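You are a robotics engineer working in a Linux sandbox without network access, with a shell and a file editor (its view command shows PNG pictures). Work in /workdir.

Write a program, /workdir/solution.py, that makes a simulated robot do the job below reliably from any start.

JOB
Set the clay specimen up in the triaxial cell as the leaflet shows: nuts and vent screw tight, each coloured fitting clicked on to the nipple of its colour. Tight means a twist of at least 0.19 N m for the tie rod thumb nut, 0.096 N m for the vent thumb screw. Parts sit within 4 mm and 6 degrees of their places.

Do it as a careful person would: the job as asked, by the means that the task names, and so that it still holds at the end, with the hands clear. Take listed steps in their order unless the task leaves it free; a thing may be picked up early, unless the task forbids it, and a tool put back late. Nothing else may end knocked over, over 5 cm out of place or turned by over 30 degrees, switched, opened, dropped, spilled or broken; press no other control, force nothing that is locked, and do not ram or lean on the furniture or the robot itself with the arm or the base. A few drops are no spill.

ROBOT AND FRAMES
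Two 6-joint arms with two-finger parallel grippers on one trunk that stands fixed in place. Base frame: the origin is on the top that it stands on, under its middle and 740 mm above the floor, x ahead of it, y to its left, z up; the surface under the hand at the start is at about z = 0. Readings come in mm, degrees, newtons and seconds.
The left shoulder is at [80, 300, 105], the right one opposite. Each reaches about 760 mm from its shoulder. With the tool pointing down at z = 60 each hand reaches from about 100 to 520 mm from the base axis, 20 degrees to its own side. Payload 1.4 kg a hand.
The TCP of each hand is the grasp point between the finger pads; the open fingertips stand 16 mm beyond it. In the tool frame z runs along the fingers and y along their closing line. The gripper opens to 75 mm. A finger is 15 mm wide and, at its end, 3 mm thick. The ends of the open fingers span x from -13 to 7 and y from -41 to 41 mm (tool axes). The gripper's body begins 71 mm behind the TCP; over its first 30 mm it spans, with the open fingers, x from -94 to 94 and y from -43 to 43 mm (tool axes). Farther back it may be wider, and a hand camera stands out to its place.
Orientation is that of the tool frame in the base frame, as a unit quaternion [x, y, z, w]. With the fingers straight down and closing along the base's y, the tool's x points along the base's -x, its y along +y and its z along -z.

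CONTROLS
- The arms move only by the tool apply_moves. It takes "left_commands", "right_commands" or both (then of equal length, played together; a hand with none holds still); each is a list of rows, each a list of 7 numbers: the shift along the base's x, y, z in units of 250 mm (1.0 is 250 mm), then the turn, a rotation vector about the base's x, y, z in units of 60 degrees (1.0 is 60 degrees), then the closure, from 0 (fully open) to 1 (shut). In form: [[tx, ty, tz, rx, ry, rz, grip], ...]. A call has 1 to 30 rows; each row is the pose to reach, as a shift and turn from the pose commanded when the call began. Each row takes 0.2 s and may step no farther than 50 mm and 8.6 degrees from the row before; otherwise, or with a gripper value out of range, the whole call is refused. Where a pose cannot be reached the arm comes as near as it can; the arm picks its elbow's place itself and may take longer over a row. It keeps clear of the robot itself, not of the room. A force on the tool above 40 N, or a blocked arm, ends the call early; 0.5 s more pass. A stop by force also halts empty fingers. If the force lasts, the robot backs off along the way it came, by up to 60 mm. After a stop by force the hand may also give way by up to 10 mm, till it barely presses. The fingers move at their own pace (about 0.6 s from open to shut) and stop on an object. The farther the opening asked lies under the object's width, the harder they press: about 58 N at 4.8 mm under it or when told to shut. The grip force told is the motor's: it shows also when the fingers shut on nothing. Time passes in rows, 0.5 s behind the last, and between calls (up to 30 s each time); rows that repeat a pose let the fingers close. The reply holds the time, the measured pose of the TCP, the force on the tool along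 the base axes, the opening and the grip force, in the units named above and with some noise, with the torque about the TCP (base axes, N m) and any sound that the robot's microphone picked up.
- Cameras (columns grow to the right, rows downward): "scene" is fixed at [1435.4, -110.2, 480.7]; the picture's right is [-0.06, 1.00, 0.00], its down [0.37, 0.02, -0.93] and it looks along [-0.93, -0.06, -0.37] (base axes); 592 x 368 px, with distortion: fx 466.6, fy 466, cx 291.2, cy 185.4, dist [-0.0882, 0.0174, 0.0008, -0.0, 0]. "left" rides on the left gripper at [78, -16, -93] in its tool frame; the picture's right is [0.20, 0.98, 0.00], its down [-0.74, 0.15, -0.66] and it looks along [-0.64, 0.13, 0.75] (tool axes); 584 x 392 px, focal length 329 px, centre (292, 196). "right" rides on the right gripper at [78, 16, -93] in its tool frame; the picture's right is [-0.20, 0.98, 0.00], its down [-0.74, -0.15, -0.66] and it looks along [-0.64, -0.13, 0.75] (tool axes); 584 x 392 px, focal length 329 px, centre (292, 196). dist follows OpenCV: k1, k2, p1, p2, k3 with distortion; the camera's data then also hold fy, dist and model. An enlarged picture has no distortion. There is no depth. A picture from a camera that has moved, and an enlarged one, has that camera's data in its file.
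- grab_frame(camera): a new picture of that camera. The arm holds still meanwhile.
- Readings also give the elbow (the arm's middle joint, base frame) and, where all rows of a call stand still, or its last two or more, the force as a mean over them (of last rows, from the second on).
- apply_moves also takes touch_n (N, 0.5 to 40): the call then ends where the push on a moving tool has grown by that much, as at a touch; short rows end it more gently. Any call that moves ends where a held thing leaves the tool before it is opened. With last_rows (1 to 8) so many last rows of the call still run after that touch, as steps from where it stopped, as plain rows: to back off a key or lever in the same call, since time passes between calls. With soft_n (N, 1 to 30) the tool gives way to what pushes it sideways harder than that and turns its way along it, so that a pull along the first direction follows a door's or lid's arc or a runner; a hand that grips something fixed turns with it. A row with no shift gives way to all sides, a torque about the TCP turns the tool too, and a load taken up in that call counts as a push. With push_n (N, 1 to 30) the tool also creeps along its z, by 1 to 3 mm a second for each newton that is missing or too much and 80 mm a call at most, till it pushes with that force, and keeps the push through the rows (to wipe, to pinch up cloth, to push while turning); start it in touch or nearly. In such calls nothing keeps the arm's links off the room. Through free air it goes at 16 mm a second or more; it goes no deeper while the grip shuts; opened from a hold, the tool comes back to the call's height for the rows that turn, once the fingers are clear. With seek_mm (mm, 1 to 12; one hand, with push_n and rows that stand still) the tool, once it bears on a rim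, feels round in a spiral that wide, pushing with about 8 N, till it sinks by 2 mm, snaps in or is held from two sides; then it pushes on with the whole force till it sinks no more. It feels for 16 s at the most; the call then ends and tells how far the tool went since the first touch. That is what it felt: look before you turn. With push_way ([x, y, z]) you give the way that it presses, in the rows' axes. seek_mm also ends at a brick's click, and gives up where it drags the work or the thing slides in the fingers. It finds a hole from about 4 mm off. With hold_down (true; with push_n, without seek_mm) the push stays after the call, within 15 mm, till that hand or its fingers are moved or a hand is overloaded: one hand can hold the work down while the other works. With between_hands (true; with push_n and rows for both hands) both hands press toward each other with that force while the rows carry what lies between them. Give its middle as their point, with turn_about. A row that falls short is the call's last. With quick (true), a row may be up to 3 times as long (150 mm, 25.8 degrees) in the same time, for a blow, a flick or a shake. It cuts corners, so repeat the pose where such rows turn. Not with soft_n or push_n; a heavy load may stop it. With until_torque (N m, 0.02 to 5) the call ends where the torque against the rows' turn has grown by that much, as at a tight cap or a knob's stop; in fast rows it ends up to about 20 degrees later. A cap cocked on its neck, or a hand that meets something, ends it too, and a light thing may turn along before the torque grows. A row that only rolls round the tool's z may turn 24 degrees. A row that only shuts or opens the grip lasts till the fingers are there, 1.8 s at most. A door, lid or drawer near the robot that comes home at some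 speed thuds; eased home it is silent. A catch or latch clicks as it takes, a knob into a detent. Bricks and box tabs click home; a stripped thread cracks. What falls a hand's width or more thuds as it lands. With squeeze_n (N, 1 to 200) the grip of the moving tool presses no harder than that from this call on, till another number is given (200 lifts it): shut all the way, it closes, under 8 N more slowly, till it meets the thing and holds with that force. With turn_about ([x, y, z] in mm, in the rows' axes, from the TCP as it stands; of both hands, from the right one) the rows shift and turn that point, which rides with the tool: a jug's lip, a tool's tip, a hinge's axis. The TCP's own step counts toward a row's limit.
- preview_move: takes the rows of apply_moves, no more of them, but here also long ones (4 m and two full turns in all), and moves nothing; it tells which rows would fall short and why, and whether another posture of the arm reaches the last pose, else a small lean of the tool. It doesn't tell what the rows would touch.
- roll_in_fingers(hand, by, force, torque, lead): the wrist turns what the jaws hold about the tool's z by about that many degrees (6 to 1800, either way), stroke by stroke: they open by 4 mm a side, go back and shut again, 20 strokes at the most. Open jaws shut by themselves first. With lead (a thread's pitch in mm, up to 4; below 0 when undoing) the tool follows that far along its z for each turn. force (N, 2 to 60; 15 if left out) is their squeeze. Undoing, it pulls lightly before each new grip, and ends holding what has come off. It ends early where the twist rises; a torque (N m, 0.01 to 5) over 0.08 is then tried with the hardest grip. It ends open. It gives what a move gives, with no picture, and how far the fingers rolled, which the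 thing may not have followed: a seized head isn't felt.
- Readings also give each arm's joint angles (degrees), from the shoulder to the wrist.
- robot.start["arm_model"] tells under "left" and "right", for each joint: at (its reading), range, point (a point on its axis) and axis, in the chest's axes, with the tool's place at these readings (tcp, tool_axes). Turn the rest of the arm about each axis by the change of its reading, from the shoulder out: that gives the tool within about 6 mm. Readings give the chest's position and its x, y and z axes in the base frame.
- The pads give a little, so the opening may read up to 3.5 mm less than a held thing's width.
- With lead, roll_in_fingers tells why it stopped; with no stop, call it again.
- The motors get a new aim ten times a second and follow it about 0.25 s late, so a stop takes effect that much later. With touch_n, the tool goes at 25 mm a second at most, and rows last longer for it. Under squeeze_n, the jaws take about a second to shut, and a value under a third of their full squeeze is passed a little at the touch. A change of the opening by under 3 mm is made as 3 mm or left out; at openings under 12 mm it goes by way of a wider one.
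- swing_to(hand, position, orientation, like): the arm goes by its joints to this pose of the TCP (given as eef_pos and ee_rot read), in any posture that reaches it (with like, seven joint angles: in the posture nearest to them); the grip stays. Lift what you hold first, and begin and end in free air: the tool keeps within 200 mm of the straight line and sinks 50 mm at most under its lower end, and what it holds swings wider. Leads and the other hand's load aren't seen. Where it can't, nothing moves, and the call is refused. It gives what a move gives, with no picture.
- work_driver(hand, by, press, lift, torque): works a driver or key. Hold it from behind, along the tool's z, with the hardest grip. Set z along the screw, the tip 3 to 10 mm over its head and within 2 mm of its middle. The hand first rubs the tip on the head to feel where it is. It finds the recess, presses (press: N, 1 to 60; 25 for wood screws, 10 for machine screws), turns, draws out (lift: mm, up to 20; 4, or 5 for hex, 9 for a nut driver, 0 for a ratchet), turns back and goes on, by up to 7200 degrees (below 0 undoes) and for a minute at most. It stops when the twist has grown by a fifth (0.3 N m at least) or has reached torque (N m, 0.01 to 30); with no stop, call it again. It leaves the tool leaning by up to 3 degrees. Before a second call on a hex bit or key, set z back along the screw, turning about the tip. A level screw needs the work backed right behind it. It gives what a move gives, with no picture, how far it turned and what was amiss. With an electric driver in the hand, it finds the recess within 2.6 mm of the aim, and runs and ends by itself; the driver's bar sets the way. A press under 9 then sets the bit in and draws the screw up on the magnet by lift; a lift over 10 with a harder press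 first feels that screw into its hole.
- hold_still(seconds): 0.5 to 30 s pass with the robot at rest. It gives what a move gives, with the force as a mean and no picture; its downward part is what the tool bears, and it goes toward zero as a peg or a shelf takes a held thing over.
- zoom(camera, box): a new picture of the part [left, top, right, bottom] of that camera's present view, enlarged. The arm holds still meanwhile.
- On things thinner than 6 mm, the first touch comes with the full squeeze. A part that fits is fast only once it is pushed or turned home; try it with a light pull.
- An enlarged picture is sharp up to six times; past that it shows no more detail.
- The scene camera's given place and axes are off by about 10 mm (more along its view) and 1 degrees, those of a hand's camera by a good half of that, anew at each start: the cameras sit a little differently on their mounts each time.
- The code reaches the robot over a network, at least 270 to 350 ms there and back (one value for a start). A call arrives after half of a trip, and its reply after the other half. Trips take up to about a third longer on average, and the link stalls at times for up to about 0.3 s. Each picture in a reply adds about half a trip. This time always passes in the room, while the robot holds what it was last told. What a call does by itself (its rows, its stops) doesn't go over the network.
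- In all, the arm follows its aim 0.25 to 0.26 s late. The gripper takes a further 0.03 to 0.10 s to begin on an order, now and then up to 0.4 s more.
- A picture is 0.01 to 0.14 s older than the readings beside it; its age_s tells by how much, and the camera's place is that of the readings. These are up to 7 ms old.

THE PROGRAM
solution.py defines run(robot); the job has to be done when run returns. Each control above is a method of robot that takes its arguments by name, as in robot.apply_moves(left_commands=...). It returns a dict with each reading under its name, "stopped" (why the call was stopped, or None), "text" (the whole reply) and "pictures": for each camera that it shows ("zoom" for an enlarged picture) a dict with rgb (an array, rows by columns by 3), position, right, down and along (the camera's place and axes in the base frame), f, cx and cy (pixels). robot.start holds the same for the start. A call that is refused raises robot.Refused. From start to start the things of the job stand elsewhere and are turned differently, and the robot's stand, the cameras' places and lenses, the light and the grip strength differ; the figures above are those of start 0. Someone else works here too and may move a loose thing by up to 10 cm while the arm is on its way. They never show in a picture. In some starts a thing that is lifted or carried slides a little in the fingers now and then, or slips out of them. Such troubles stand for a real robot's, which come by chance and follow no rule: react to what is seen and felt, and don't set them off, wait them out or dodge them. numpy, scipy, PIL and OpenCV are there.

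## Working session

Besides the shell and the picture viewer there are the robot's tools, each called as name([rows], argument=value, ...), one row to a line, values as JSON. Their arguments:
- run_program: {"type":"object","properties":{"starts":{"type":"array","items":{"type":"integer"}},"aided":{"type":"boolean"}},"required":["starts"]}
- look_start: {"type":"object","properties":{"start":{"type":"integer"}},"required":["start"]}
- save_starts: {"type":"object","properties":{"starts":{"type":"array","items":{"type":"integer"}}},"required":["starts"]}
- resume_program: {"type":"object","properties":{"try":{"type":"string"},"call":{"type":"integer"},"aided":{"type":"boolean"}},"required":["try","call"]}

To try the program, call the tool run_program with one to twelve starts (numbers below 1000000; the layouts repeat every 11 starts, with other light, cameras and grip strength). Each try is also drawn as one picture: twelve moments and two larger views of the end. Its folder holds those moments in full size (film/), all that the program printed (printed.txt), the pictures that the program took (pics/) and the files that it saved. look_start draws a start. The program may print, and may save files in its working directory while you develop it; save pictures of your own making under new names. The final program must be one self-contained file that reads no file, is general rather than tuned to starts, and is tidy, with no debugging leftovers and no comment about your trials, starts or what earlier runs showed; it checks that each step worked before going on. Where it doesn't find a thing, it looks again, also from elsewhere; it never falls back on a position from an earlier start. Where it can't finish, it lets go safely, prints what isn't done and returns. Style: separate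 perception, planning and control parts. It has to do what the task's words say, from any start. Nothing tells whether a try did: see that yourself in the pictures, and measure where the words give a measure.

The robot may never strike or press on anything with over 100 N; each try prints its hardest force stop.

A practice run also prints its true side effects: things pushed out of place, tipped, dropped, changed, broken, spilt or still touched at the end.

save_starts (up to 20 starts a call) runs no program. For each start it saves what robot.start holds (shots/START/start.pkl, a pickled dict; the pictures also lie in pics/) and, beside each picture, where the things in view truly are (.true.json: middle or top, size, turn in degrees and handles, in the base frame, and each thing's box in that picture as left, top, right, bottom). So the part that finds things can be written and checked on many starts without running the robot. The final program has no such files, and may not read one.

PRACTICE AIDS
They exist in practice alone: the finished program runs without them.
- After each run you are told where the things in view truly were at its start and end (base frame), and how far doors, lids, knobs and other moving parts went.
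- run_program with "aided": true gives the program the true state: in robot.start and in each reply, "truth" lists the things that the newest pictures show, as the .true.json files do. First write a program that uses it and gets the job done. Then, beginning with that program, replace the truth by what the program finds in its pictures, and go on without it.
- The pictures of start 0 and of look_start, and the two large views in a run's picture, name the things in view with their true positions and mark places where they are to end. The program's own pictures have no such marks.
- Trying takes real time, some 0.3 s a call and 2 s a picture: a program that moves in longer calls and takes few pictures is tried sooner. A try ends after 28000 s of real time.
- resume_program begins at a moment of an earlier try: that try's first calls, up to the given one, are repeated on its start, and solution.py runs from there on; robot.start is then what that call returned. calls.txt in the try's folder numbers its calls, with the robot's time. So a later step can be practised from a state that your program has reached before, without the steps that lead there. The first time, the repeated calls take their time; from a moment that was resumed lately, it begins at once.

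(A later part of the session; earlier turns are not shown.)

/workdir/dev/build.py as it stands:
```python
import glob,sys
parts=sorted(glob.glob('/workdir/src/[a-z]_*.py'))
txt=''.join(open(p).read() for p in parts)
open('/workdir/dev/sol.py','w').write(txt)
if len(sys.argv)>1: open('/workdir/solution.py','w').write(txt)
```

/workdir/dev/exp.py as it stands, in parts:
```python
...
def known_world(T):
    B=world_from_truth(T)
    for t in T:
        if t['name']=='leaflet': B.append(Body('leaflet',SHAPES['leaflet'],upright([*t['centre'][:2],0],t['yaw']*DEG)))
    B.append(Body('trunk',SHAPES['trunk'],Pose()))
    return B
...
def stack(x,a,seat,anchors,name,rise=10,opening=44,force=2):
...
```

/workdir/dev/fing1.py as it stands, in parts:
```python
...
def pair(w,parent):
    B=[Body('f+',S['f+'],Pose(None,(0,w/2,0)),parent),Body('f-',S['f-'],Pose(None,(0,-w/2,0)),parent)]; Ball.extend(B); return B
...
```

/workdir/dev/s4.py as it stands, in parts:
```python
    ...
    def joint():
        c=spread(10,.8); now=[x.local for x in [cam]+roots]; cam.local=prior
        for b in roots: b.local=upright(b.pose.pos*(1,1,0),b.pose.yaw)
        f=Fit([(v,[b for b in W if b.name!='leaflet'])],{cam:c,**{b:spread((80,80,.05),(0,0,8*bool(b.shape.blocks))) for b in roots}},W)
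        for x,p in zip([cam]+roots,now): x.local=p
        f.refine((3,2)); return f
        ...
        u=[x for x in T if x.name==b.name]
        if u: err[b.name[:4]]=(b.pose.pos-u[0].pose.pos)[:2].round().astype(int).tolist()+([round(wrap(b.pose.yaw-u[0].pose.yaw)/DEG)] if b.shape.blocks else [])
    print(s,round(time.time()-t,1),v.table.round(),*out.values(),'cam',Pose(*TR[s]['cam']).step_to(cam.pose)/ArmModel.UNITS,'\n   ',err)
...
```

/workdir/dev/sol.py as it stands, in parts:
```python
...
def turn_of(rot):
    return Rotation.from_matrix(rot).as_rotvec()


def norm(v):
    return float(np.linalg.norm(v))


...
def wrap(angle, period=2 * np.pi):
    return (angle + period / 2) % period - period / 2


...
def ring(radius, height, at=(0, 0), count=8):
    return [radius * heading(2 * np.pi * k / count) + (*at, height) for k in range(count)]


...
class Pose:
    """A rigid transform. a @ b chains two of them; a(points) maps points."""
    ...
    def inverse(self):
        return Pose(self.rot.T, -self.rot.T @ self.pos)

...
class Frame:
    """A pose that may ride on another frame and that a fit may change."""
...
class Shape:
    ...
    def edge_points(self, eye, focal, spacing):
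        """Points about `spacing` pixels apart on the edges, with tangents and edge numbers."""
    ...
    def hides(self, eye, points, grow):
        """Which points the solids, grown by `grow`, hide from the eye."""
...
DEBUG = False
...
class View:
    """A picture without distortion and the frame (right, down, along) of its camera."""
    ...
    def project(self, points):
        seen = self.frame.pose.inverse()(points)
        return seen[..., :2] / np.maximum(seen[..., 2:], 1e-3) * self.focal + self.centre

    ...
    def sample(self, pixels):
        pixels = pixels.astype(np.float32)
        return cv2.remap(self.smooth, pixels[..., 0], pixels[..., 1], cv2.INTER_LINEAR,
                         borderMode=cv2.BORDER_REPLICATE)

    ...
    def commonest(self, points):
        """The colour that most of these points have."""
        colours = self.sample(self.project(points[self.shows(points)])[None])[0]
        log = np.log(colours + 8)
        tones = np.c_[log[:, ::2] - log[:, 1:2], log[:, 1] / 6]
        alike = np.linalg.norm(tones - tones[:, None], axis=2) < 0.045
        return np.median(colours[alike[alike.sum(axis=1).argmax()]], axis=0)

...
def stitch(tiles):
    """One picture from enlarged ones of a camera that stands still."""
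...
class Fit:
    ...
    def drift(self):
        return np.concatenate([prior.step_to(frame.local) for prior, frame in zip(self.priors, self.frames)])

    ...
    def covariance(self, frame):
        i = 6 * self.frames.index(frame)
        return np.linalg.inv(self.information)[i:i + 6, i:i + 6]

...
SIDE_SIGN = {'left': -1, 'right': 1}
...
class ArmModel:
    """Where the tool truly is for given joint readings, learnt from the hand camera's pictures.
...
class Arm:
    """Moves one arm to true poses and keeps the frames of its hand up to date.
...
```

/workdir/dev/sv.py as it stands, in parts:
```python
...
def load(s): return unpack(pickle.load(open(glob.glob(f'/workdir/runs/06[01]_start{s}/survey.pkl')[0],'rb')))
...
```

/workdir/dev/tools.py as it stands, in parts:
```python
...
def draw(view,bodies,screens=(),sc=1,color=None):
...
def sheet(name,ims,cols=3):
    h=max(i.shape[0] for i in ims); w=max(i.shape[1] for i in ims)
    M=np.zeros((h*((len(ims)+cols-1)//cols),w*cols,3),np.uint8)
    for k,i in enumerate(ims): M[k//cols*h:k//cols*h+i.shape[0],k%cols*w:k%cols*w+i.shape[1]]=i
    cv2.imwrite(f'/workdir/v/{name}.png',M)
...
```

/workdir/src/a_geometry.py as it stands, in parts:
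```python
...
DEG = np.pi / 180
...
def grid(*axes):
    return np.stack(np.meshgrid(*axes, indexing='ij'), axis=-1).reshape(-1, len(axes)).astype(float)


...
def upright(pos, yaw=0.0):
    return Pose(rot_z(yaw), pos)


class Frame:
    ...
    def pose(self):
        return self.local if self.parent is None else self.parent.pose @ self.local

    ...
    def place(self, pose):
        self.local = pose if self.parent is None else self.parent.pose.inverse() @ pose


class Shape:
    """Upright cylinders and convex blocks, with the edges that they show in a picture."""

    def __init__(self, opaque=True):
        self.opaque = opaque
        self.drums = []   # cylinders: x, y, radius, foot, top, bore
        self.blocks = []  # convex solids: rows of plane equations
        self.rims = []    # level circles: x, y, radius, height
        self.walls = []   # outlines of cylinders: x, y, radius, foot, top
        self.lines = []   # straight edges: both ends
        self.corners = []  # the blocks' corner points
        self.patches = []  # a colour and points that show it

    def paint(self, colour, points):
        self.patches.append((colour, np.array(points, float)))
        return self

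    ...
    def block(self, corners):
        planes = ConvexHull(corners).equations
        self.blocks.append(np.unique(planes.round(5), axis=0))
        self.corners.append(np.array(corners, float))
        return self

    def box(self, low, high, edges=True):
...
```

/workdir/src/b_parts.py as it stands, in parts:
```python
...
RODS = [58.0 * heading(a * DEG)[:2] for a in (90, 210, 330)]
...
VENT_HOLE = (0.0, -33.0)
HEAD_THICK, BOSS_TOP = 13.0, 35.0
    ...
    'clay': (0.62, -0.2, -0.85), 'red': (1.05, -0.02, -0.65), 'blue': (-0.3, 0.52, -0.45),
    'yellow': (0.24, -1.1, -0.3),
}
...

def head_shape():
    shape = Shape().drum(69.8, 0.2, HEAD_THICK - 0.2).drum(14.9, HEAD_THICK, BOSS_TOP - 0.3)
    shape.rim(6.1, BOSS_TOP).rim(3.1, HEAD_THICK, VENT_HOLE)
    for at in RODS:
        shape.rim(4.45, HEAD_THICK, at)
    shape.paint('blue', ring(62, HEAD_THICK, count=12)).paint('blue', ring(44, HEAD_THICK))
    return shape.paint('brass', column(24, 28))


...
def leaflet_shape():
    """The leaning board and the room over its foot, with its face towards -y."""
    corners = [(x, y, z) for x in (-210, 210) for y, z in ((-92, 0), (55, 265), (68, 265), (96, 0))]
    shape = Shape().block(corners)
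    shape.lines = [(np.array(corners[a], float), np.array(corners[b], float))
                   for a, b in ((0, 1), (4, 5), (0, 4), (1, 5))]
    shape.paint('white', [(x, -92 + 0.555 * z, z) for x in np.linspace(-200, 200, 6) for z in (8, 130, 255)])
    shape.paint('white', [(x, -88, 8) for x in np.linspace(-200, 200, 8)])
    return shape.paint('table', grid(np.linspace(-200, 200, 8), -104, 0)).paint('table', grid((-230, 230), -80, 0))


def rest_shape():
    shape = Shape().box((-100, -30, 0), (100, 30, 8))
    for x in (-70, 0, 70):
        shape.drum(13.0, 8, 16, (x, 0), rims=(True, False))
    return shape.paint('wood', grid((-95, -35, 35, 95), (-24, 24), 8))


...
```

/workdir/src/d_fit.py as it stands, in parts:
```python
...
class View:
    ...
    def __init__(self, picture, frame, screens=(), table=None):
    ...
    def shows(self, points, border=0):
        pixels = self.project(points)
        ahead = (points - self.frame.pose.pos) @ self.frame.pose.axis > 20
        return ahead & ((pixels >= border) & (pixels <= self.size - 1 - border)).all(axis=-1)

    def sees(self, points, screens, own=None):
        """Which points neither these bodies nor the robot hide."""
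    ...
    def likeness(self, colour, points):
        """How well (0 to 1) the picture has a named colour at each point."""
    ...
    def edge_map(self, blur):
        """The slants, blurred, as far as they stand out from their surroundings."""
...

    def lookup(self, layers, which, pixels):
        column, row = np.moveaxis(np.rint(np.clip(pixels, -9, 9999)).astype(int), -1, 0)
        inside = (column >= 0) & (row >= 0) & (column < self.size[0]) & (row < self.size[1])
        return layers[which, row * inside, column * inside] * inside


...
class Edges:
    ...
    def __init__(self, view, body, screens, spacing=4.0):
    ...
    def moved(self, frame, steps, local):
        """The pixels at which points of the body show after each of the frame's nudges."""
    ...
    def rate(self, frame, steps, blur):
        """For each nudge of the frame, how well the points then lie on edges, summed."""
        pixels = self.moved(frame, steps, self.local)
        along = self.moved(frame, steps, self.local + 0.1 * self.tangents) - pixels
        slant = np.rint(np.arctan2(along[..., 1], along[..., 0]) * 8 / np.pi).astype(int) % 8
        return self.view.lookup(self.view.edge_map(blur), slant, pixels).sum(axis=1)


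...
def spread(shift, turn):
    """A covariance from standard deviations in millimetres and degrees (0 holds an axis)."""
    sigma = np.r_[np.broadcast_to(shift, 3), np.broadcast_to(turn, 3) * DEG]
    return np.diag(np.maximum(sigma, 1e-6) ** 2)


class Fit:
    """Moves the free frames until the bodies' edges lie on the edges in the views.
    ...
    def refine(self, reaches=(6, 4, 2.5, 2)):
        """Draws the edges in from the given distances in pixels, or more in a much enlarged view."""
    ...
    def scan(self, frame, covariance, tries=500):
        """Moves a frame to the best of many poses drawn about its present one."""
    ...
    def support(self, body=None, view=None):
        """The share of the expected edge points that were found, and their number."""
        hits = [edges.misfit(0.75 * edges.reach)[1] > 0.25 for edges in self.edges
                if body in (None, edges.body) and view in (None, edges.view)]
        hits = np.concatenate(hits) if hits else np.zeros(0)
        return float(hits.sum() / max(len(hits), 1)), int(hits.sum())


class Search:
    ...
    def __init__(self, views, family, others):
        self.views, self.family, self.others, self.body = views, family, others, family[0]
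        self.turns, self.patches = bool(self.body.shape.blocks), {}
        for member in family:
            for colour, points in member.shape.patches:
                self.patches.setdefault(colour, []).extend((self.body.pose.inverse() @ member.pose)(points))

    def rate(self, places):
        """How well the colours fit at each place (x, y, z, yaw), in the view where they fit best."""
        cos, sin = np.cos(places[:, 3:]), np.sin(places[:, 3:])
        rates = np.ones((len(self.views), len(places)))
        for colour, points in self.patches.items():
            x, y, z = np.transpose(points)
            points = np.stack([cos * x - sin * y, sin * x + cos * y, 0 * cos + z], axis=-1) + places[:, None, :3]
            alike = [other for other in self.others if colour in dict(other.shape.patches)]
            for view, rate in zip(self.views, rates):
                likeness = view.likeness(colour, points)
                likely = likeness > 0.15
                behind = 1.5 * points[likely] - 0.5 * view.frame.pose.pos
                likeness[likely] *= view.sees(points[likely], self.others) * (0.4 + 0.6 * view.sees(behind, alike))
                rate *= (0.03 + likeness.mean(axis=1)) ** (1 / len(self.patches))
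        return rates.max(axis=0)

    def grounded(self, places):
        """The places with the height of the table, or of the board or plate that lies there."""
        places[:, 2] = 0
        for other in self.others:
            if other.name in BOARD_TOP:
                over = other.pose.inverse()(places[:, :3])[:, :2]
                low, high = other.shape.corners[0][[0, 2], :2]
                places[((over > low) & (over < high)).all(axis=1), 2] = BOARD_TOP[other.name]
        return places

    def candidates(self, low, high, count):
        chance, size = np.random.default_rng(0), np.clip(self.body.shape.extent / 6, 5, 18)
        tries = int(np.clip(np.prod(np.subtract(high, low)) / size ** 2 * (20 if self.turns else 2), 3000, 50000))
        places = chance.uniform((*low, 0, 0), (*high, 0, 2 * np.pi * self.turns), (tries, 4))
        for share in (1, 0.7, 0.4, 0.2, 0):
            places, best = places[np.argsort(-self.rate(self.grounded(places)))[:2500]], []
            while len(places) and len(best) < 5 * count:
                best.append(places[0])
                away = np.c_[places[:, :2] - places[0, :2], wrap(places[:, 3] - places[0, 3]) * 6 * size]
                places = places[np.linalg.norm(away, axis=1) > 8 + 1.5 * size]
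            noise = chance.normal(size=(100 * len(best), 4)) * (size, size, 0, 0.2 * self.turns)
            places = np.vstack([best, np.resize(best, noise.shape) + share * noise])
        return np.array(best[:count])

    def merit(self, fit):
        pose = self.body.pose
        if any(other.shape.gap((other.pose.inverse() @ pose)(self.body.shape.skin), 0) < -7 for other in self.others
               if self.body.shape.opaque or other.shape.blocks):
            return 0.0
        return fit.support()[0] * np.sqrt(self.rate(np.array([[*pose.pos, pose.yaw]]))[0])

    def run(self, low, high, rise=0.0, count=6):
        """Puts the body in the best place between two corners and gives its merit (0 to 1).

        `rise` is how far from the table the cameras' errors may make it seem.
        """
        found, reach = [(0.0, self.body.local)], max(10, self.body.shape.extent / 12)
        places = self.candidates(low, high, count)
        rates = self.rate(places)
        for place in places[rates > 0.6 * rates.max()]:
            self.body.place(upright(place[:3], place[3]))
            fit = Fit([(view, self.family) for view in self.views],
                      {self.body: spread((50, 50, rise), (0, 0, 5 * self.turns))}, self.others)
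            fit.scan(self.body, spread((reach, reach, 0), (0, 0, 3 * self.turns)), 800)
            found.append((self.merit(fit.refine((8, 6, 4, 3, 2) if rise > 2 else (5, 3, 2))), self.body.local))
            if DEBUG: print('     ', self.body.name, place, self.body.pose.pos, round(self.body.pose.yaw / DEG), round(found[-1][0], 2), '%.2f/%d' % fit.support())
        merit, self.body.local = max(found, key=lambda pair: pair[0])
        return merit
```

```bash
cd /workdir; export OMP_NUM_THREADS=1; python3 - <<'E'
p='src/b_parts.py'; s=open(p).read()
a=s.index("    shape.lines = [(np.array(corners[a]"); b=s.index("def rest_shape")
s=s[:a]+'''    shape.lines = [(np.array(corners[a], float), np.array(corners[b], float))
                   for a, b in ((0, 1), (4, 5), (0, 4), (1, 5), (0, 3))]
    shape.paint('paper', [(x, -92 + 0.555 * z, z) for x in (-200, -70, 70, 200) for z in (8, 130, 255)])
    shape.paint('paper', grid(np.linspace(-200, 200, 6), -88, 8)).paint('paper', grid(-202, (-20, 30, 80), 0))
    return shape.paint('table', grid(np.linspace(-200, 200, 6), -104, 0)).paint('table', grid(-222, (-85, -30, 30, 85), 0))


'''+s[b:]
s=s.replace("""    'yellow': (0.24, -1.1, -0.3),""","""    'yellow': (0.24, -1.1, -0.3), 'paper': (0.14, 0.04, 0.17),""")
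s=s.replace("""def head_shape():
    shape = Shape()""","""def head_shape():
    shape = Shape(turns=True)""")
open(p,'w').write(s)
p='src/a_geometry.py'; s=open(p).read()
s=s.replace("""    def __init__(self, opaque=True):
        self.opaque = opaque
""","""    def __init__(self, opaque=True, turns=False):
        self.opaque = opaque
        self.turns = turns  # whether a turn about the vertical shows
""").replace("""        self.corners.append(np.array(corners, float))
""","""        self.corners.append(np.array(corners, float))
        self.turns = True
""")
open(p,'w').write(s)
p='src/d_fit.py'; s=open(p).read()
s=s.replace("""        merit, self.body.local = max(found, key=lambda pair: pair[0])
        return merit
""","""        merit, self.body.local = max(found, key=lambda pair: pair[0])
        if self.body.name == 'head':
            self.find_holes()
        return merit

    def find_holes(self):
        \"\"\"Turns the head till its holes lie where its face is not blue.\"\"\"
        poses = [upright(self.body.pose.pos, yaw * DEG) for yaw in range(360)]
        holes = np.vstack([pose(np.c_[[*RODS, VENT_HOLE], np.full(4, HEAD_THICK + 0.1)]) for pose in poses])
        blue = sum(np.where(view.shows(holes) & view.sees(holes, [self.body, *self.others]),
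                            view.likeness('blue', holes), 0.3) for view in self.views).reshape(-1, 4).sum(axis=1)
        self.body.place(poses[np.argmin(sum(np.roll(blue, k) for k in range(-3, 4)))])
""")
open(p,'w').write(s)
p='dev/s4.py'; s=open(p).read()
s=s.replace("8*bool(b.shape.blocks)","8*b.shape.turns").replace("if b.shape.blocks else","if b.shape.turns else")
open(p,'w').write(s)
E
python3 dev/build.py; cd dev; timeout 550 python3 s4.py
```

```text
11 6.4 [155. 172. 150.] 0.8 0.88 0.81 0.72 0.79 0.73 0.9 0.91 0.81 0.73 0.90 cam [ 3.   -5.47  0.29 -0.23 -0.13 -0.01] 
    {'head': [-3, 1, 0], 'spec': [-3, 1], 'base': [-2, 1, 1], 'leaf': [-4, 4, 1], 'rest': [-3, 2, 0], 'tray': [-1, 0, 0], 'yell': [-2, 1], 'red': [-1, 0], 'blue': [-2, 2], 'cham': [-4, 1]}
12 6.2 [154. 176. 158.] 0.56 0.83 0.7 0.7 0.79 0.66 0.85 0.87 0.82 0.62 0.91 cam [13.58 -2.08  0.13 -0.09 -0.52 -0.07] 
    {'head': [1, 6, 0], 'spec': [-2, 6], 'base': [-2, 5, 0], 'leaf': [-7, 1, 1], 'rest': [-1, 7, 1], 'tray': [0, 1, 0], 'yell': [-2, 3], 'red': [-3, 3], 'blue': [-2, 4], 'cham': [-1, 6]}
13 6.0 [164. 185. 167.] 0.53 0.84 0.73 0.66 0.79 0.62 0.82 0.83 0.82 0.23 0.88 cam [-2.49 -1.75 -0.43 -0.1  -0.32 -0.  ] 
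    {'head': [-1, -7, 0], 'spec': [-1, -7], 'base': [-1, -9, 0], 'leaf': [-7, -11, 1], 'rest': [-1, -7, 1], 'tray': [2, -11, 0], 'yell': [-1, -9], 'red': [-1, -10], 'blue': [-1, -9], 'cham': [-210, 45]}
14 6.0 [169. 188. 171.] 0.65 0.88 0.81 0.8 0.81 0.78 0.83 0.91 0.83 0.81 0.96 cam [ 5.79 -2.95  2.17 -0.11 -0.2   0.  ] 
    {'head': [-3, 3, 0], 'spec': [-3, 3], 'base': [-2, 2, 0], 'rest': [-2, 3, 0], 'tray': [0, 1, 0], 'yell': [-2, 2], 'red': [-2, 1], 'blue': [-2, 2], 'cham': [-3, 3]}
15 5.5 [141. 162. 144.] 0.61 0.85 0.78 0.68 0.77 0.74 0.91 0.92 0.79 0.73 0.92 cam [-9.09 -2.94  0.82 -0.11  0.34  0.16] 
    {'head': [-5, -5, -1], 'spec': [-2, -4], 'base': [-3, -3, -1], 'rest': [-3, -5, -1], 'tray': [1, -2, 0], 'yell': [1, -3], 'red': [0, -2], 'blue': [0, -3], 'cham': [-4, -4]}
16 6.6 [159. 184. 166.] 0.7 0.88 0.67 0.76 0.84 0.71 0.85 0.88 0.81 0.65 0.63 cam [-1.06 -2.61 -2.21 -0.16 -0.28 -0.16] 
    {'head': [-1, -5, 1], 'spec': [-3, -5], 'base': [-3, -6, 0], 'rest': [-2, -4, 0], 'tray': [0, -8, 0], 'red': [-3, -6], 'blue': [-3, -6], 'cham': [-2, -4]}
17 5.9 [150. 174. 157.] 0.58 0.82 0.64 0.66 0.79 0.65 0.59 0.9 0.78 0.72 0.93 cam [ 1.06 -1.97  0.35 -0.09 -0.03  0.04] 
    {'head': [-2, 0, 0], 'spec': [-1, 1], 'base': [-1, 0, 0], 'leaf': [-19, -10, 0], 'rest': [-2, 0, 0], 'tray': [1, 1, 0], 'yell': [0, 0], 'red': [0, 0], 'blue': [-1, 1], 'cham': [-3, 0]}
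18 5.8 [144. 168. 158.] 0.77 0.86 0.73 0.82 0.87 0.78 0.66 0.89 0.83 0.64 0.85 cam [-7.71 -4.82  1.3  -0.19  0.28  0.22] 
    {'head': [-6, -3, -1], 'spec': [-3, -3], 'base': [-3, -1, -1], 'leaf': [-9, -1, 0], 'rest': [-5, -3, 0], 'tray': [0, -2, -1], 'yell': [-1, -2], 'red': [1, -2], 'blue': [0, -2], 'cham': [-4, -1]}
19 6.5 [145. 172. 159.] 0.64 0.78 0.75 0.73 0.86 0.61 0.89 0.9 0.79 0.81 0.95 cam [ 5.32 -1.77 -0.03 -0.09 -0.2   0.02] 
    {'head': [-1, 2, 0], 'spec': [0, 2], 'base': [-1, 1, 1], 'leaf': [-13, -6, 1], 'rest': [0, 3, 0], 'tray': [3, 1, 0], 'yell': [1, 1], 'red': [1, 1], 'blue': [0, 1], 'cham': [-2, 2]}
20 6.1 [163. 216. 207.] 0.66 0.85 0.79 0.65 0.79 0.73 0.82 0.91 0.81 0.68 0.90 cam [-5.63 -4.81  2.56 -0.16  0.19  0.22] 
    {'head': [-6, -4, 0], 'spec': [-3, -3], 'base': [-3, -2, 0], 'rest': [-5, -4, -1], 'tray': [0, -1, 0], 'red': [0, -2], 'blue': [-1, -2], 'cham': [-6, -3]}
21 6.5 [153. 182. 168.] 0.79 0.89 0.82 0.76 0.88 0.77 0.89 0.92 0.8 0.75 0.91 cam [-2.78 -5.81  1.68 -0.2   0.09  0.15] 
    {'head': [-5, -2, 0], 'spec': [-4, -1], 'base': [-4, -1, -1], 'leaf': [-7, 1, 0], 'rest': [-5, -1, 0], 'tray': [-1, 0, -1], 'yell': [-2, -1], 'red': [-1, 0], 'blue': [-3, 0], 'cham': [-6, 0]}
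```

```bash
cd /workdir/dev; export OMP_NUM_THREADS=1; python3 - <<'E'
from sv import *
import sol
TR=pickle.load(open('tr.pkl','rb')); ims=[]
for s in range(11,22):
    L=load(s); W=known_world(TR[s]['T']); cam=Frame(Pose(*TR[s]['cam'])); v=View(sol.stitch(L['tiles']),cam); v.table=t=v.commonest(grid(np.arange(300,800,18),np.arange(-420,100,18),0))
    ch=[b for b in W if b.name=='chamber'][0]
    l=np.log((np.median(v.sample(v.project(ch.pose(ring(30,0)+ring(30,30)))[None])[0],axis=0)+8)/(t+8)); print(s,l[0]-l[1],l[2]-l[1],l.mean())
    if s in(13,16,12,20):
        v.likeness('glass',np.zeros((1,3))); im=(v.maps['glass'][0]*255).astype(np.uint8)[...,None].repeat(3,2); ims.append(cv2.resize(im,None,fx=.25,fy=.25,interpolation=cv2.INTER_AREA))
sheet('h',ims,4)
E
```

```text
11 -0.023876905 0.021253437 -0.2647943
12 -0.008672118 0.037627995 -0.27978593
13 -0.034571707 0.03425315 -0.40102735
14 -0.02148594 0.041260093 -0.18176128
15 -0.029805377 0.035875157 -0.2169532
16 -0.036215827 0.034569502 -0.22399992
17 -0.04539159 0.058285132 -0.2988262
18 -0.031951368 0.038460657 -0.27350646
19 -0.04049021 0.057898134 -0.23277546
20 -0.017479032 0.04873693 -0.27171996
21 -0.03747067 0.03796865 -0.17459416
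```

View /workdir/v/h.png

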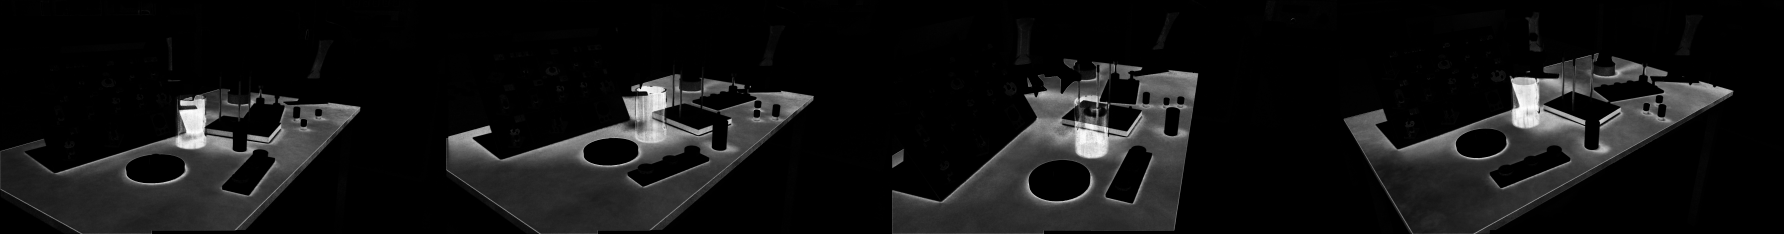

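```bash
cd /workdir; export OMP_NUM_THREADS=1; python3 - <<'E'
p='src/d_fit.py'; s=open(p).read()
a=s.index("    def rate(self, places):"); b=s.index("    def grounded(")
s=s[:a]+'''    @staticmethod
    def spots(points, places, yaws):
        cos, sin, (x, y, z) = np.cos(yaws)[:, None], np.sin(yaws)[:, None], np.transpose(points)
        return np.stack([cos * x - sin * y, sin * x + cos * y, 0 * cos + z], axis=-1) + places[:, None, :3]

    def colours(self, view, places):
        """How well (0 to 1) all the colours fit at each place (x, y, z, yaw)."""
        rates = np.ones(len(places))
        for colour, points in self.patches.items():
            points = self.spots(points, places, places[:, 3])
            likeness = view.likeness(colour, points)
            likely = likeness > 0.15
            behind = 1.5 * points[likely] - 0.5 * view.frame.pose.pos
            alike = [other for other in self.others if colour in dict(other.shape.patches)]
            likeness[likely] *= view.sees(points[likely], self.others) * (0.4 + 0.6 * view.sees(behind, alike))
            rates *= (0.03 + likeness.mean(axis=1)) ** (1 / len(self.patches))
        return rates

    def outline(self, view, places, slack):
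        """How well a round body's edges fit at each place, give or take `slack` millimetres."""
        ways, shape = view.frame.pose.pos - places[:, :3], self.body.shape
        eye = np.array([np.median(np.hypot(ways[:, 0], ways[:, 1])), 0, np.median(ways[:, 2])])
        points, tangents, _ = shape.edge_points(eye, norm(eye), shape.extent / 5)
        shown = ~shape.hides(eye, points, -0.25)
        pixels, ahead = (view.project(self.spots(local[shown], places, np.arctan2(ways[:, 1], ways[:, 0])))
                         for local in (points, points + 0.1 * tangents))
        return view.on_edges(pixels, ahead, slack * view.focal / norm(eye) / 2).mean(axis=1)

    def rate(self, places, slack=0.0):
        """How well the body fits at each place, in the view where it fits best."""
        rates = np.array([self.colours(view, places) for view in self.views])
        for view, rate in zip(self.views * (slack > 0 and not self.body.shape.turns), rates):
            likely = rate >= 0.4 * rate.max()
            rate[~likely] = 0
            rate[likely] *= 0.05 + self.outline(view, places[likely], slack).clip(0)
        return rates.max(axis=0)

'''+s[b:]
s=s.replace("np.clip(self.body.shape.extent / 6, 5, 18)","15.0 if self.body.shape.turns else 5.0")
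s=s.replace("(20 if self.turns else 2), 3000, 50000)","(12 if self.turns else 1.5), 3000, 50000)")
s=s.replace("""        for share in (1, 0.7, 0.4, 0.2, 0):
            places, best = places[np.argsort(-self.rate(self.grounded(places)))[:2500]], []
""","""        for share in (1, 0.7, 0.4, 0.2, 0.1):
            rates = self.rate(self.grounded(places), size * share + 1)
            places, best = places[np.argsort(-rates)[:2500]], []
""")
s=s.replace("""        places = self.candidates(low, high, count)
        rates = self.rate(places)
        for place in places[rates > 0.6 * rates.max()]:
""","""        places = self.candidates(low, high, count)
        rates = self.rate(places, 3)
        for place in places[rates >= 0.5 * rates.max()]:
""")
s=s.replace("""        along = self.moved(frame, steps, self.local + 0.1 * self.tangents) - pixels
        slant = np.rint(np.arctan2(along[..., 1], along[..., 0]) * 8 / np.pi).astype(int) % 8
        return self.view.lookup(self.view.edge_map(blur), slant, pixels).sum(axis=1)
""","""        return self.view.on_edges(pixels, self.moved(frame, steps, self.local + 0.1 * self.tangents), blur).sum(axis=1)
""")
s=s.replace("""    def lookup(self, layers""","""    def on_edges(self, pixels, ahead, blur):
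        \"\"\"How clearly an edge runs from each pixel towards the one just ahead of it.\"\"\"
        along = ahead - pixels
        slant = np.rint(np.arctan2(along[..., 1], along[..., 0]) * 8 / np.pi).astype(int) % 8
        return self.lookup(self.edge_map(blur), slant, pixels)

    def lookup(self, layers""")
open(p,'w').write(s)
p='dev/s4.py'; s=open(p).read()
s=s.replace(",'\\n   ',err)",",max(err.items(),key=lambda e:norm(e[1])*(1-.6*(e[0]=='leaf'))))")
open(p,'w').write(s)
E
python3 dev/build.py; cd dev; timeout 550 python3 s4.py; python3 s4.py 13 | grep chamber
```

```text
11 8.5 [155. 172. 150.] 0.8 0.88 0.81 0.71 0.79 0.73 0.9 0.91 0.81 0.72 0.89 cam [ 3.   -5.43  0.27 -0.22 -0.13 -0.01] ('cham', [-4, 1])
12 8.6 [154. 176. 158.] 0.56 0.83 0.7 0.7 0.79 0.66 0.85 0.87 0.83 0.62 0.91 cam [13.58 -2.09  0.11 -0.09 -0.52 -0.07] ('rest', [-1, 7, 1])
13 8.4 [164. 185. 167.] 0.53 0.84 0.73 0.23 0.79 0.63 0.82 0.83 0.82 0.65 0.89 cam [-2.48 -2.   -0.51 -0.11 -0.32 -0.  ] ('leaf', [142, -43, -90])
14 7.8 [169. 188. 171.] 0.65 0.88 0.81 0.8 0.81 0.78 0.81 0.91 0.83 0.81 0.97 cam [ 5.79 -2.97  2.17 -0.11 -0.2   0.  ] ('head', [-3, 3, 0])
15 8.0 [141. 162. 144.] 0.61 0.85 0.78 0.69 0.76 0.74 0.91 0.92 0.79 0.73 0.93 cam [-9.11 -2.89  0.79 -0.11  0.34  0.16] ('head', [-5, -5, -1])
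16 8.6 [159. 184. 166.] 0.7 0.88 0.66 0.76 0.84 0.71 0.85 0.88 0.81 0.65 0.63 cam [-1.04 -2.56 -2.42 -0.16 -0.28 -0.15] ('tray', [0, -8, 0])
17 8.5 [150. 174. 157.] 0.58 0.82 0.64 0.66 0.79 0.65 0.58 0.9 0.78 0.72 0.93 cam [ 1.07 -1.97  0.41 -0.09 -0.03  0.04] ('leaf', [-19, -10, 0])
18 7.5 [144. 168. 158.] 0.77 0.86 0.74 0.82 0.86 0.78 0.66 0.89 0.83 0.64 0.84 cam [-7.71 -4.8   1.27 -0.19  0.28  0.22] ('head', [-6, -3, -1])
19 7.8 [145. 172. 159.] 0.64 0.78 0.75 0.73 0.86 0.62 0.89 0.9 0.79 0.81 0.94 cam [ 5.32 -1.77 -0.03 -0.09 -0.2   0.02] ('leaf', [-13, -6, 1])
20 7.6 [163. 216. 207.] 0.66 0.85 0.79 0.65 0.78 0.73 0.81 0.91 0.81 0.68 0.90 cam [-5.65 -4.73  2.48 -0.16  0.19  0.22] ('head', [-6, -4, -1])
21 7.4 [153. 182. 168.] 0.79 0.89 0.82 0.75 0.88 0.77 0.89 0.9 0.8 0.75 0.90 cam [-2.78 -5.8   1.67 -0.2   0.09  0.15] ('cham', [-6, 0])
      chamber [ 536.88 -245.72    0.      0.  ] [ 536.93 -245.9    -0.  ] 0 0.65 0.81/374
      chamber [ 235.4 -180.5    0.     0. ] [ 239.55 -174.99    0.  ] 0 0.14 0.18/46
      chamber [ 325.38 -194.74    0.      0.  ] [ 332.91 -193.63    0.  ] 0 0.19 0.24/58
      chamber [ 308.2  -210.95    0.      0.  ] [ 329.77 -194.11   -0.  ] 0 0.21 0.28/67
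      chamber [ 250.8  -174.66    0.      0.  ] [ 239.5  -174.82    0.  ] 0 0.13 0.17/43
      chamber [ 467.41 -219.26    0.      0.  ] [ 466.52 -218.82    0.  ] 0 0.26 0.32/140
```

```bash
cd /workdir/dev; export OMP_NUM_THREADS=1;  python3 s4.py 13 | grep leaf; python3 - <<'E'
from sv import *
import sol
TR=pickle.load(open('tr.pkl','rb')); ims=[]
for s in (11,12,13,17,19):
    L=load(s); W=known_world(TR[s]['T']); cam=Frame(Pose(*TR[s]['cam'])); v=View(sol.stitch(L['tiles']),cam); v.table=t=v.commonest(grid(np.arange(300,800,18),np.arange(-420,100,18),0))
    b=[b for b in W if b.name=='leaflet'][0]
    for c,p in b.shape.patches: print(s,c,v.likeness(c,b.pose(p)).round(1), np.median(np.log((v.sample(v.project(b.pose(p))[None])[0]+8)/(t+8)),axis=0))
E
```

```text
      leaflet [ 665.39 -562.16    0.      3.71] [ 630.61 -541.23   -0.  ] -160 0.21 0.28/112
      leaflet [ 570.16 -548.3     0.      3.28] [ 485.92 -526.57    0.  ] -169 0.19 0.30/110
      leaflet [ 576.61 -547.11    0.      1.03] [ 588.08 -534.35    0.  ] 61 0.16 0.21/66
      leaflet [ 610.85 -584.49    0.      3.59] [ 672.53 -597.69   -0.  ] -156 0.23 0.30/120
      leaflet [ 587.4  -558.09    0.      0.72] [ 579.55 -559.05   -0.  ] 39 0.23 0.30/97
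      leaflet [ 543.42 -552.64    0.      3.04] [ 528.5  -597.86    0.  ] 176 0.17 0.24/93
13 8.9 [164. 185. 167.] 0.53 0.84 0.73 0.23 0.79 0.63 0.82 0.83 0.82 0.65 0.89 cam [-2.48 -2.   -0.51 -0.11 -0.32 -0.  ] ('leaf', [142, -43, -90])
11 paper [0.8 0.7 0.8 0.9 0.  0.8 0.9 0.8 0.7 0.1 0.  1. ] [0.34 0.2  0.25]
11 paper [0.8 0.8 0.8 1.  0.8 0.1] [ 0.12 -0.02  0.02]
11 paper [0.9 0.8 0.8] [0.4  0.26 0.31]
11 table [1.  0.9 0.9 1.  0.5 0.1] [-0.07 -0.07 -0.08]
11 table [0.9 0.9 0.9 1. ] [0.05 0.04 0.05]
12 paper [1.  0.9 0.8 1.  0.  0.7 1.  0.9 0.8 0.1 0.  1. ] [0.28 0.15 0.19]
12 paper [1.  1.  1.  1.  0.9 0.1] [0.29 0.17 0.21]
12 paper [0.8 0.7 0.7] [0.43 0.29 0.34]
12 table [0.9 0.9 0.9 0.9 0.5 0. ] [-0.08 -0.09 -0.09]
12 table [0.8 0.9 0.8 0.8] [0.11 0.1  0.1 ]
13 paper [1.  0.5 1.  0.8 0.  0.2 0.9 1.  1.  0.2 0.  1. ] [ 0.11 -0.02  0.02]
13 paper [1.  0.9 0.8 0.9 0.7 0.2] [ 0.1  -0.03  0.01]
13 paper [0.9 1.  1. ] [0.19 0.04 0.08]
13 table [0.9 0.7 0.4 0.5 0.1 0. ] [-0.23 -0.24 -0.24]
13 table [1.  0.9 0.8 0.7] [-0.09 -0.1  -0.1 ]
17 paper [1.  0.9 0.7 1.  0.  0.9 1.  0.9 0.8 0.1 0.  0.9] [0.28 0.15 0.19]
17 paper [1.  1.  1.  1.  0.9 0.1] [0.29 0.16 0.2 ]
17 paper [0.9 0.7 0.7] [0.45 0.3  0.35]
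17 table [1.  1.  0.9 0.9 0.4 0. ] [-0.1 -0.1 -0.1]
17 table [0.9 0.9 0.8 0.8] [0.09 0.09 0.09]
19 paper [0.9 1.  0.7 0.9 0.  0.3 0.9 0.8 0.9 0.6 0.8 0.9] [0.31 0.17 0.22]
19 paper [0.9 0.9 0.9 0.9 1.  0.6] [0.33 0.2  0.23]
19 paper [1.  0.8 0.8] [0.41 0.26 0.3 ]
19 table [1.  1.  1.  0.8 0.5 0.1] [-0.08 -0.08 -0.08]
19 table [0.9 1.  0.9 1. ] [0.06 0.06 0.07]
```

```bash
cd /workdir; export OMP_NUM_THREADS=1; python3 - <<'E'
p='src/d_fit.py'; s=open(p).read()
a=s.index("    def candidates(self"); b=s.index("    def merit(")
s=s[:a]+'''    def candidates(self, low, high, count):
        size, lever = 15.0 if self.body.shape.turns else 5.0, 0.7 * self.body.shape.extent
        tries = int(np.clip(np.prod(np.subtract(high, low)) / size ** 2 * (12 if self.turns else 1.5), 3000, 50000))
        places = self.chance.uniform((*low, 0, 0), (*high, 0, 2 * np.pi * self.turns), (tries, 4))
        for share, kept in ((1, 20), (1, 12), (0.6, 6), (0.3, 3), (0.15, 1)):
            rates = self.rate(self.grounded(places), size * share + 1)
            places, best = places[np.argsort(-rates)[:3000]], []
            while len(places) and len(best) < kept * count:
                best.append(places[0])
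                away = np.c_[places[:, :2] - places[0, :2], wrap(places[:, 3] - places[0, 3]) * lever]
                places = places[np.linalg.norm(away, axis=1) > 8 + 1.5 * size]
            noise = self.chance.normal(size=(60 * len(best), 4)) * (size, size, 0, size / lever * self.turns)
            places = np.vstack([best, np.resize(best, noise.shape) + share * noise])
        return np.array(best)

'''+s[b:]
s=s.replace("""        self.turns, self.patches = bool(self.body.shape.blocks), {}
""","""        self.turns, self.patches, self.chance = bool(self.body.shape.blocks), {}, np.random.default_rng(0)
""")
a=s.index("    def run(self, low"); b=s.index("    def find_holes(")
s=s[:a]+'''    def verify(self, place, rise):
        reach = max(10, self.body.shape.extent / 12)
        self.body.place(upright(place[:3], place[3]))
        fit = Fit([(view, self.family) for view in self.views],
                  {self.body: spread((50, 50, rise), (0, 0, 5 * self.turns))}, self.others)
        fit.scan(self.body, spread((reach, reach, 0), (0, 0, 3 * self.turns)), 800)
        merit = self.merit(fit.refine((8, 6, 4, 3, 2) if rise > 2 else (5, 3, 2)))
        if DEBUG: print('     ', self.body.name, place, self.body.pose.pos, round(self.body.pose.yaw / DEG), round(merit, 2), '%.2f/%d' % fit.support())
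        return merit, self.body.local

    def run(self, low, high, rise=0.0):
        """Puts the body in the best place between two corners and gives its merit (0 to 1).

        `rise` is how far from the table the cameras' errors may make it seem.
        """
        found = [(0.0, self.body.local)]
        for count in (6, 12, 16):
            places = self.candidates(low, high, count)
            rates = self.rate(places, 3)
            found += [self.verify(place, rise) for place in places[rates >= 0.5 * rates.max()]]
            merit, self.body.local = max(found, key=lambda pair: pair[0])
            if merit > 0.48:
                break
        if self.body.name == 'head':
            self.find_holes()
        return merit

'''+s[b:]
open(p,'w').write(s)
p='src/b_parts.py'; s=open(p).read()
s=s.replace("grid(np.linspace(-200, 200, 6), -104, 0)).paint('table', grid(-222,","grid(np.linspace(-200, 200, 6), -112, 0)).paint('table', grid(-228,")
open(p,'w').write(s)
E
python3 dev/build.py; cd dev; timeout 550 python3 s4.py
```

```text
11 8.7 [155. 172. 150.] 0.8 0.88 0.81 0.73 0.79 0.73 0.89 0.91 0.8 0.73 0.90 cam [ 3.   -5.44  0.26 -0.22 -0.13 -0.01] ('cham', [-4, 1])
12 8.5 [154. 176. 158.] 0.56 0.83 0.7 0.79 0.79 0.66 0.85 0.87 0.83 0.62 0.91 cam [13.57 -2.07  0.08 -0.09 -0.52 -0.07] ('rest', [-1, 7, 1])
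13 8.4 [164. 185. 167.] 0.53 0.84 0.73 0.74 0.78 0.63 0.82 0.83 0.82 0.65 0.88 cam [-2.5  -1.94 -0.4  -0.11 -0.32 -0.02] ('tray', [2, -11, 0])
14 7.9 [169. 188. 171.] 0.65 0.88 0.81 0.83 0.81 0.78 0.81 0.91 0.83 0.81 0.97 cam [ 5.78 -2.91  2.13 -0.11 -0.2   0.  ] ('head', [-3, 3, 0])
15 7.5 [141. 162. 144.] 0.61 0.84 0.78 0.79 0.76 0.74 0.91 0.92 0.79 0.73 0.93 cam [-9.09 -2.94  0.83 -0.11  0.34  0.16] ('head', [-5, -5, -1])
16 8.1 [159. 184. 166.] 0.7 0.88 0.67 0.77 0.84 0.71 0.85 0.88 0.81 0.65 0.62 cam [-1.06 -2.62 -2.31 -0.16 -0.28 -0.15] ('tray', [0, -8, 0])
17 7.9 [150. 174. 157.] 0.58 0.82 0.64 0.76 0.79 0.65 0.58 0.9 0.78 0.73 0.93 cam [ 1.06 -1.99  0.37 -0.09 -0.03  0.04] ('leaf', [-19, -10, 0])
18 7.7 [144. 168. 158.] 0.77 0.86 0.74 0.84 0.87 0.78 0.66 0.89 0.83 0.64 0.85 cam [-7.72 -4.82  1.27 -0.19  0.28  0.22] ('head', [-6, -3, -1])
19 7.7 [145. 172. 159.] 0.64 0.78 0.75 0.83 0.86 0.61 0.89 0.9 0.79 0.81 0.94 cam [ 5.33 -1.79  0.   -0.09 -0.2   0.02] ('leaf', [-13, -6, 1])
20 7.3 [163. 216. 207.] 0.66 0.85 0.79 0.73 0.79 0.73 0.82 0.91 0.81 0.68 0.91 cam [-5.63 -4.86  2.58 -0.16  0.19  0.22] ('head', [-6, -4, 0])
21 6.9 [153. 182. 168.] 0.79 0.89 0.82 0.77 0.88 0.77 0.89 0.92 0.8 0.75 0.91 cam [-2.78 -5.8   1.64 -0.2   0.09  0.15] ('cham', [-6, 0])
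```

```bash
cd /workdir/dev; export OMP_NUM_THREADS=1; cat >> s4.py <<'E'
    pickle.dump((W,cam,v.table),open(f'/workdir/dev/sw{s}.pkl','wb'))
E
python3 s4.py >/dev/null; cat > s5.py <<'E'
from sv import *
import sol
TR=pickle.load(open('tr.pkl','rb')); ims=[]
class Rb: pass
for s in (map(int,sys.argv[1:]) if sys.argv[1:] else range(11,22)):
    L=load(s); rb=Rb(); rb.start=L['start']; W,cam,_=pickle.load(open(f'sw{s}.pkl','rb'))
    # true gauge
    G=[b for b in known_world(TR[s]['T']) if b.name=='base'][0].pose@[b for b in W if b.name=='base'][0].pose.inverse()
    for side in SIDE_SIGN:
        a=Arm(rb,side); t=time.time(); c=spread(5,.7)
        v=View(L['start']['pictures'][side],a.camera); f=Fit([(v,a.fingers)],{a.camera:c}); f.scan(a.camera,c,1500).refine((8,5,3,2,2))
        m0=f.drift()/ArmModel.UNITS; sup='%.2f/%d'%f.support(); sd=np.sqrt(np.diag(f.covariance(a.camera)))/ArmModel.UNITS
        vs=[v]+[View(p['pic'],a.camera) for p in L['poses'] if p['side']==side]
        f=Fit([(v,a.fingers) for v in vs],{a.camera:c}); f.refine((4,3,2,2)); m1=f.drift()/ArmModel.UNITS
        z=View(L['hands'][side],cam); c=spread(5,3.5); f=Fit([(z,a.fingers)],{a.hand:c},W+[a.palm]); f.scan(a.hand,c,3000).refine((8,5,3,2,2)); s1='%.2f/%d'%f.support()
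        e1=np.r_[G(a.pose.pos)-a.read.pos,turn_of(G.rot@a.pose.rot@a.read.rot.T)/DEG]
        v.screens=a.fingers; B=[b for b in W if b.name not in('leaflet',)]; c2=f.covariance(a.hand)*4+spread(1,.7)
        f=Fit([(z,a.fingers),(v,B)],{a.hand:c},W+[a.palm]); f.scan(a.hand,c2,1500).refine((8,5,3,2,2))
        e2=np.r_[G(a.pose.pos)-a.read.pos,turn_of(G.rot@a.pose.rot@a.read.rot.T)/DEG]
        print(s,side[0],'mount',m0.round(1),sup,m1.round(1),'| hand',s1,e1.round(1),e2.round(1),'%.2f/%d'%f.support(None,v))
        if len(ims)<12: ims+=[draw(z,a.fingers,W+[a.palm]),draw(v,B+a.fingers,W)]
print(sd); sheet('h',ims,4)
E
python3 s5.py
```

```text
11 l mount [-6.2  0.1  8.6  0.9  0.3  0.2] 0.75/170 [-0.3 -0.3  0.1 -0.1  0.1 -0.1] | hand 0.95/76 [ 2.1  1.7 -0.7 -0.8 -1.2  0.3] [ 4.2  0.3  0.3 -1.  -1.   0.3] 0.94/30
11 r mount [-1.4  1.6  8.9 -0.2  0.1 -0.3] 0.85/193 [ 0.1  0.1  0.   0.1 -0.1  0. ] | hand 0.97/96 [ 1.   0.9  4.7  0.  -1.   2.4] [-1.8  1.1  0.1  0.8 -0.6  1.3] 0.78/545
12 l mount [-4.9 -1.2  8.3  0.5  0.5  0.6] 0.91/206 [-0.  -0.2  0.1 -0.1  0.  -0. ] | hand 1.00/84 [-0.4 -0.4  0.7  0.1  4.   1.7] [-2.6  1.   0.1  0.1  4.1  1.5] 0.00/0
12 r mount [ 9.1 -1.  -5.5 -0.3  0.1  0.1] 0.90/184 [ 0.2  0.1  0.   0.  -0.1 -0. ] | hand 0.98/82 [-1.8 -1.2  0.  -0.2  3.9  1.3] [-1.7 -1.2 -0.  -0.1  4.   1.3] 0.00/0
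13 l mount [ -1.8   0.2 -11.3   0.2   0.6   0.1] 0.78/152 [ 0.3 -0.8 -0.  -0.4 -0.1 -0.1] | hand 1.00/84 [-7.5  3.1 -1.5  0.4  1.  -0.6] [-9.2  4.1 -2.   0.5  1.1 -0.7] 0.00/0
13 r mount [-2.2 -1.6  2.5 -0.1 -0.2  0.6] 0.92/198 [ 0.2  0.   0.  -0.  -0.1  0. ] | hand 0.99/104 [ 4.4  0.6  5.1 -0.5  2.2  0.9] [ 1.2  0.8  0.2  0.2  2.4 -0. ] 0.85/395
14 l mount [1.6 1.4 0.2 0.6 0.3 0.8] 0.92/196 [-0.3  0.1  0.   0.   0.1  0. ] | hand 1.00/77 [-3.1  0.5 -0.3 -3.3  2.6 -0.6] [-1.1 -0.7  0.6 -3.5  2.5 -0.6] 1.00/75
14 r mount [ 2.4  3.2  5.5  0.3 -0.   0. ] 0.99/216 [ 0.1  0.1  0.   0.  -0.  -0. ] | hand 0.99/81 [-1.4  0.6  1.6  0.6  5.9 -1.5] [ 1.1  0.9  1.4  0.8  2.4 -2.4] 0.79/378
15 l mount [-3.  -3.2 -5.3  0.4  0.1 -0.1] 0.83/169 [ 0.1 -0.2 -0.  -0.1 -0.  -0. ] | hand 1.00/82 [-7.2  2.6 -1.4  1.6  1.7  3.9] [-8.8  3.3 -1.8  1.6  1.8  3.8] 0.00/0
15 r mount [-5.1 -2.4 -5.5  0.6 -0.4 -0.6] 0.88/177 [ 0.  -0.   0.1  0.  -0.   0. ] | hand 0.76/74 [13.3  4.4  5.5 -2.5  4.   8.6] [32.7  7.3 11.3 -2.1  7.7  8.9] 0.00/0
16 l mount [-5.8  4.  -9.3  0.4  0.8 -0.1] 0.83/163 [-0.3 -0.  -0.1 -0.   0.1 -0.1] | hand 0.78/61 [-2.1  1.8 -0.4 -0.2  5.1 -3.8] [-1.9  1.7 -0.3 -0.2  5.2 -3.8] 0.00/0
16 r mount [-6.4  6.8 -4.4  0.4  0.1  0.2] 0.99/202 [-0.   0.1 -0.   0.1  0.  -0. ] | hand 0.61/49 [ 7.5 -0.9  4.5 -5.1  5.5 -1.3] [12.2 -2.3  6.6 -5.5  4.9 -0.6] 0.00/0
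17 l mount [-8.2  1.3  5.8  0.4 -0.1  0. ] 0.72/159 [-0.1 -0.2  0.  -0.1  0.  -0.1] | hand 1.00/85 [-3.3  0.1  0.3  1.9  1.5  3.2] [-3.5  0.2  0.3  1.9  1.5  3.2] 0.00/0
17 r mount [ 1.9 -2.9  0.5 -0.1 -0.1 -0.2] 0.98/207 [ 0.  0. -0. -0. -0. -0.] | hand 0.76/92 [-1.5  3.5  2.4 -2.5 -1.  10.4] [-5.1  2.8  1.5 -2.3 -4.9  9.9] 0.15/148
18 l mount [-3.1  4.7 -4.3  0.9  0.3 -0.4] 0.80/164 [-0.2 -0.2 -0.  -0.1  0.1 -0.1] | hand 0.75/57 [-4.4  2.5 -1.6 -1.7  6.1 -2.3] [-5.1  3.  -1.8 -1.6  6.3 -2.4] 0.00/0
18 r mount [-2.2  0.5 -4.4  0.  -0.3 -0. ] 0.96/195 [ 0.4  0.1 -0.   0.  -0.1  0. ] | hand 0.96/75 [-3.   0.2 -0.1 -1.  -0.1 -0.7] [-4.2  0.4 -0.6 -1.   0.1 -0.9] 0.00/0
19 l mount [ 3.7 -0.7 10.8  0.3  1.   0.2] 0.77/177 [ 1.4 -1.1  0.  -0.6 -0.6 -0. ] | hand 1.00/85 [2.6 1.3 0.2 2.4 1.7 1.2] [4.1 0.7 0.5 2.6 1.3 1.3] 1.00/61
19 r mount [ 5.8 -2.2 -2.5  0.  -0.   0.3] 0.99/205 [ 0.1 -0.  -0.  -0.  -0.  -0. ] | hand 0.74/90 [16.7  5.9  1.9  0.7 -4.9  9.6] [24.3  7.1  3.2 -0.2 -0.2 10.1] 0.00/0
20 l mount [-5.   0.4  0.4  0.3  0.8  0.1] 0.94/199 [-0.7 -0.2  0.2 -0.1  0.3 -0.1] | hand 0.99/80 [-2.4  2.2 -2.4 -3.1  0.  -2.1] [ 2.4  0.5 -0.4 -3.7 -1.3 -1.7] 0.94/102
20 r mount [-3.9  6.6  0.3 -0.1 -0.4  0.1] 0.98/208 [ 0.1 -0.   0.  -0.  -0.  -0. ] | hand 0.81/47 [ 2.2  1.3 -1.7 -2.   8.6 -4.4] [12.4  2.9  2.2 -1.3  7.  -4.3] 0.39/140
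21 l mount [ 0.3  1.5 -4.   0.6  0.9 -0.3] 0.83/170 [-0.5 -0.3  0.1 -0.1  0.2 -0.1] | hand 0.97/75 [-4.1  1.6 -0.9 -0.7  1.  -2.7] [-5.4  2.3 -1.5 -0.7  1.1 -2.8] 0.00/0
21 r mount [-7.8 -3.2 10.   0.9 -0.3  0.5] 0.91/207 [-0.2  0.2 -0.   0.1  0.1 -0. ] | hand 0.91/91 [-3.7  1.1 -1.  -1.4 -4.9  1.6] [ 1.9  0.8 -1.7 -2.1 -6.1  0.3] 0.80/453
[0.29 0.31 0.14 0.16 0.13 0.08]
```

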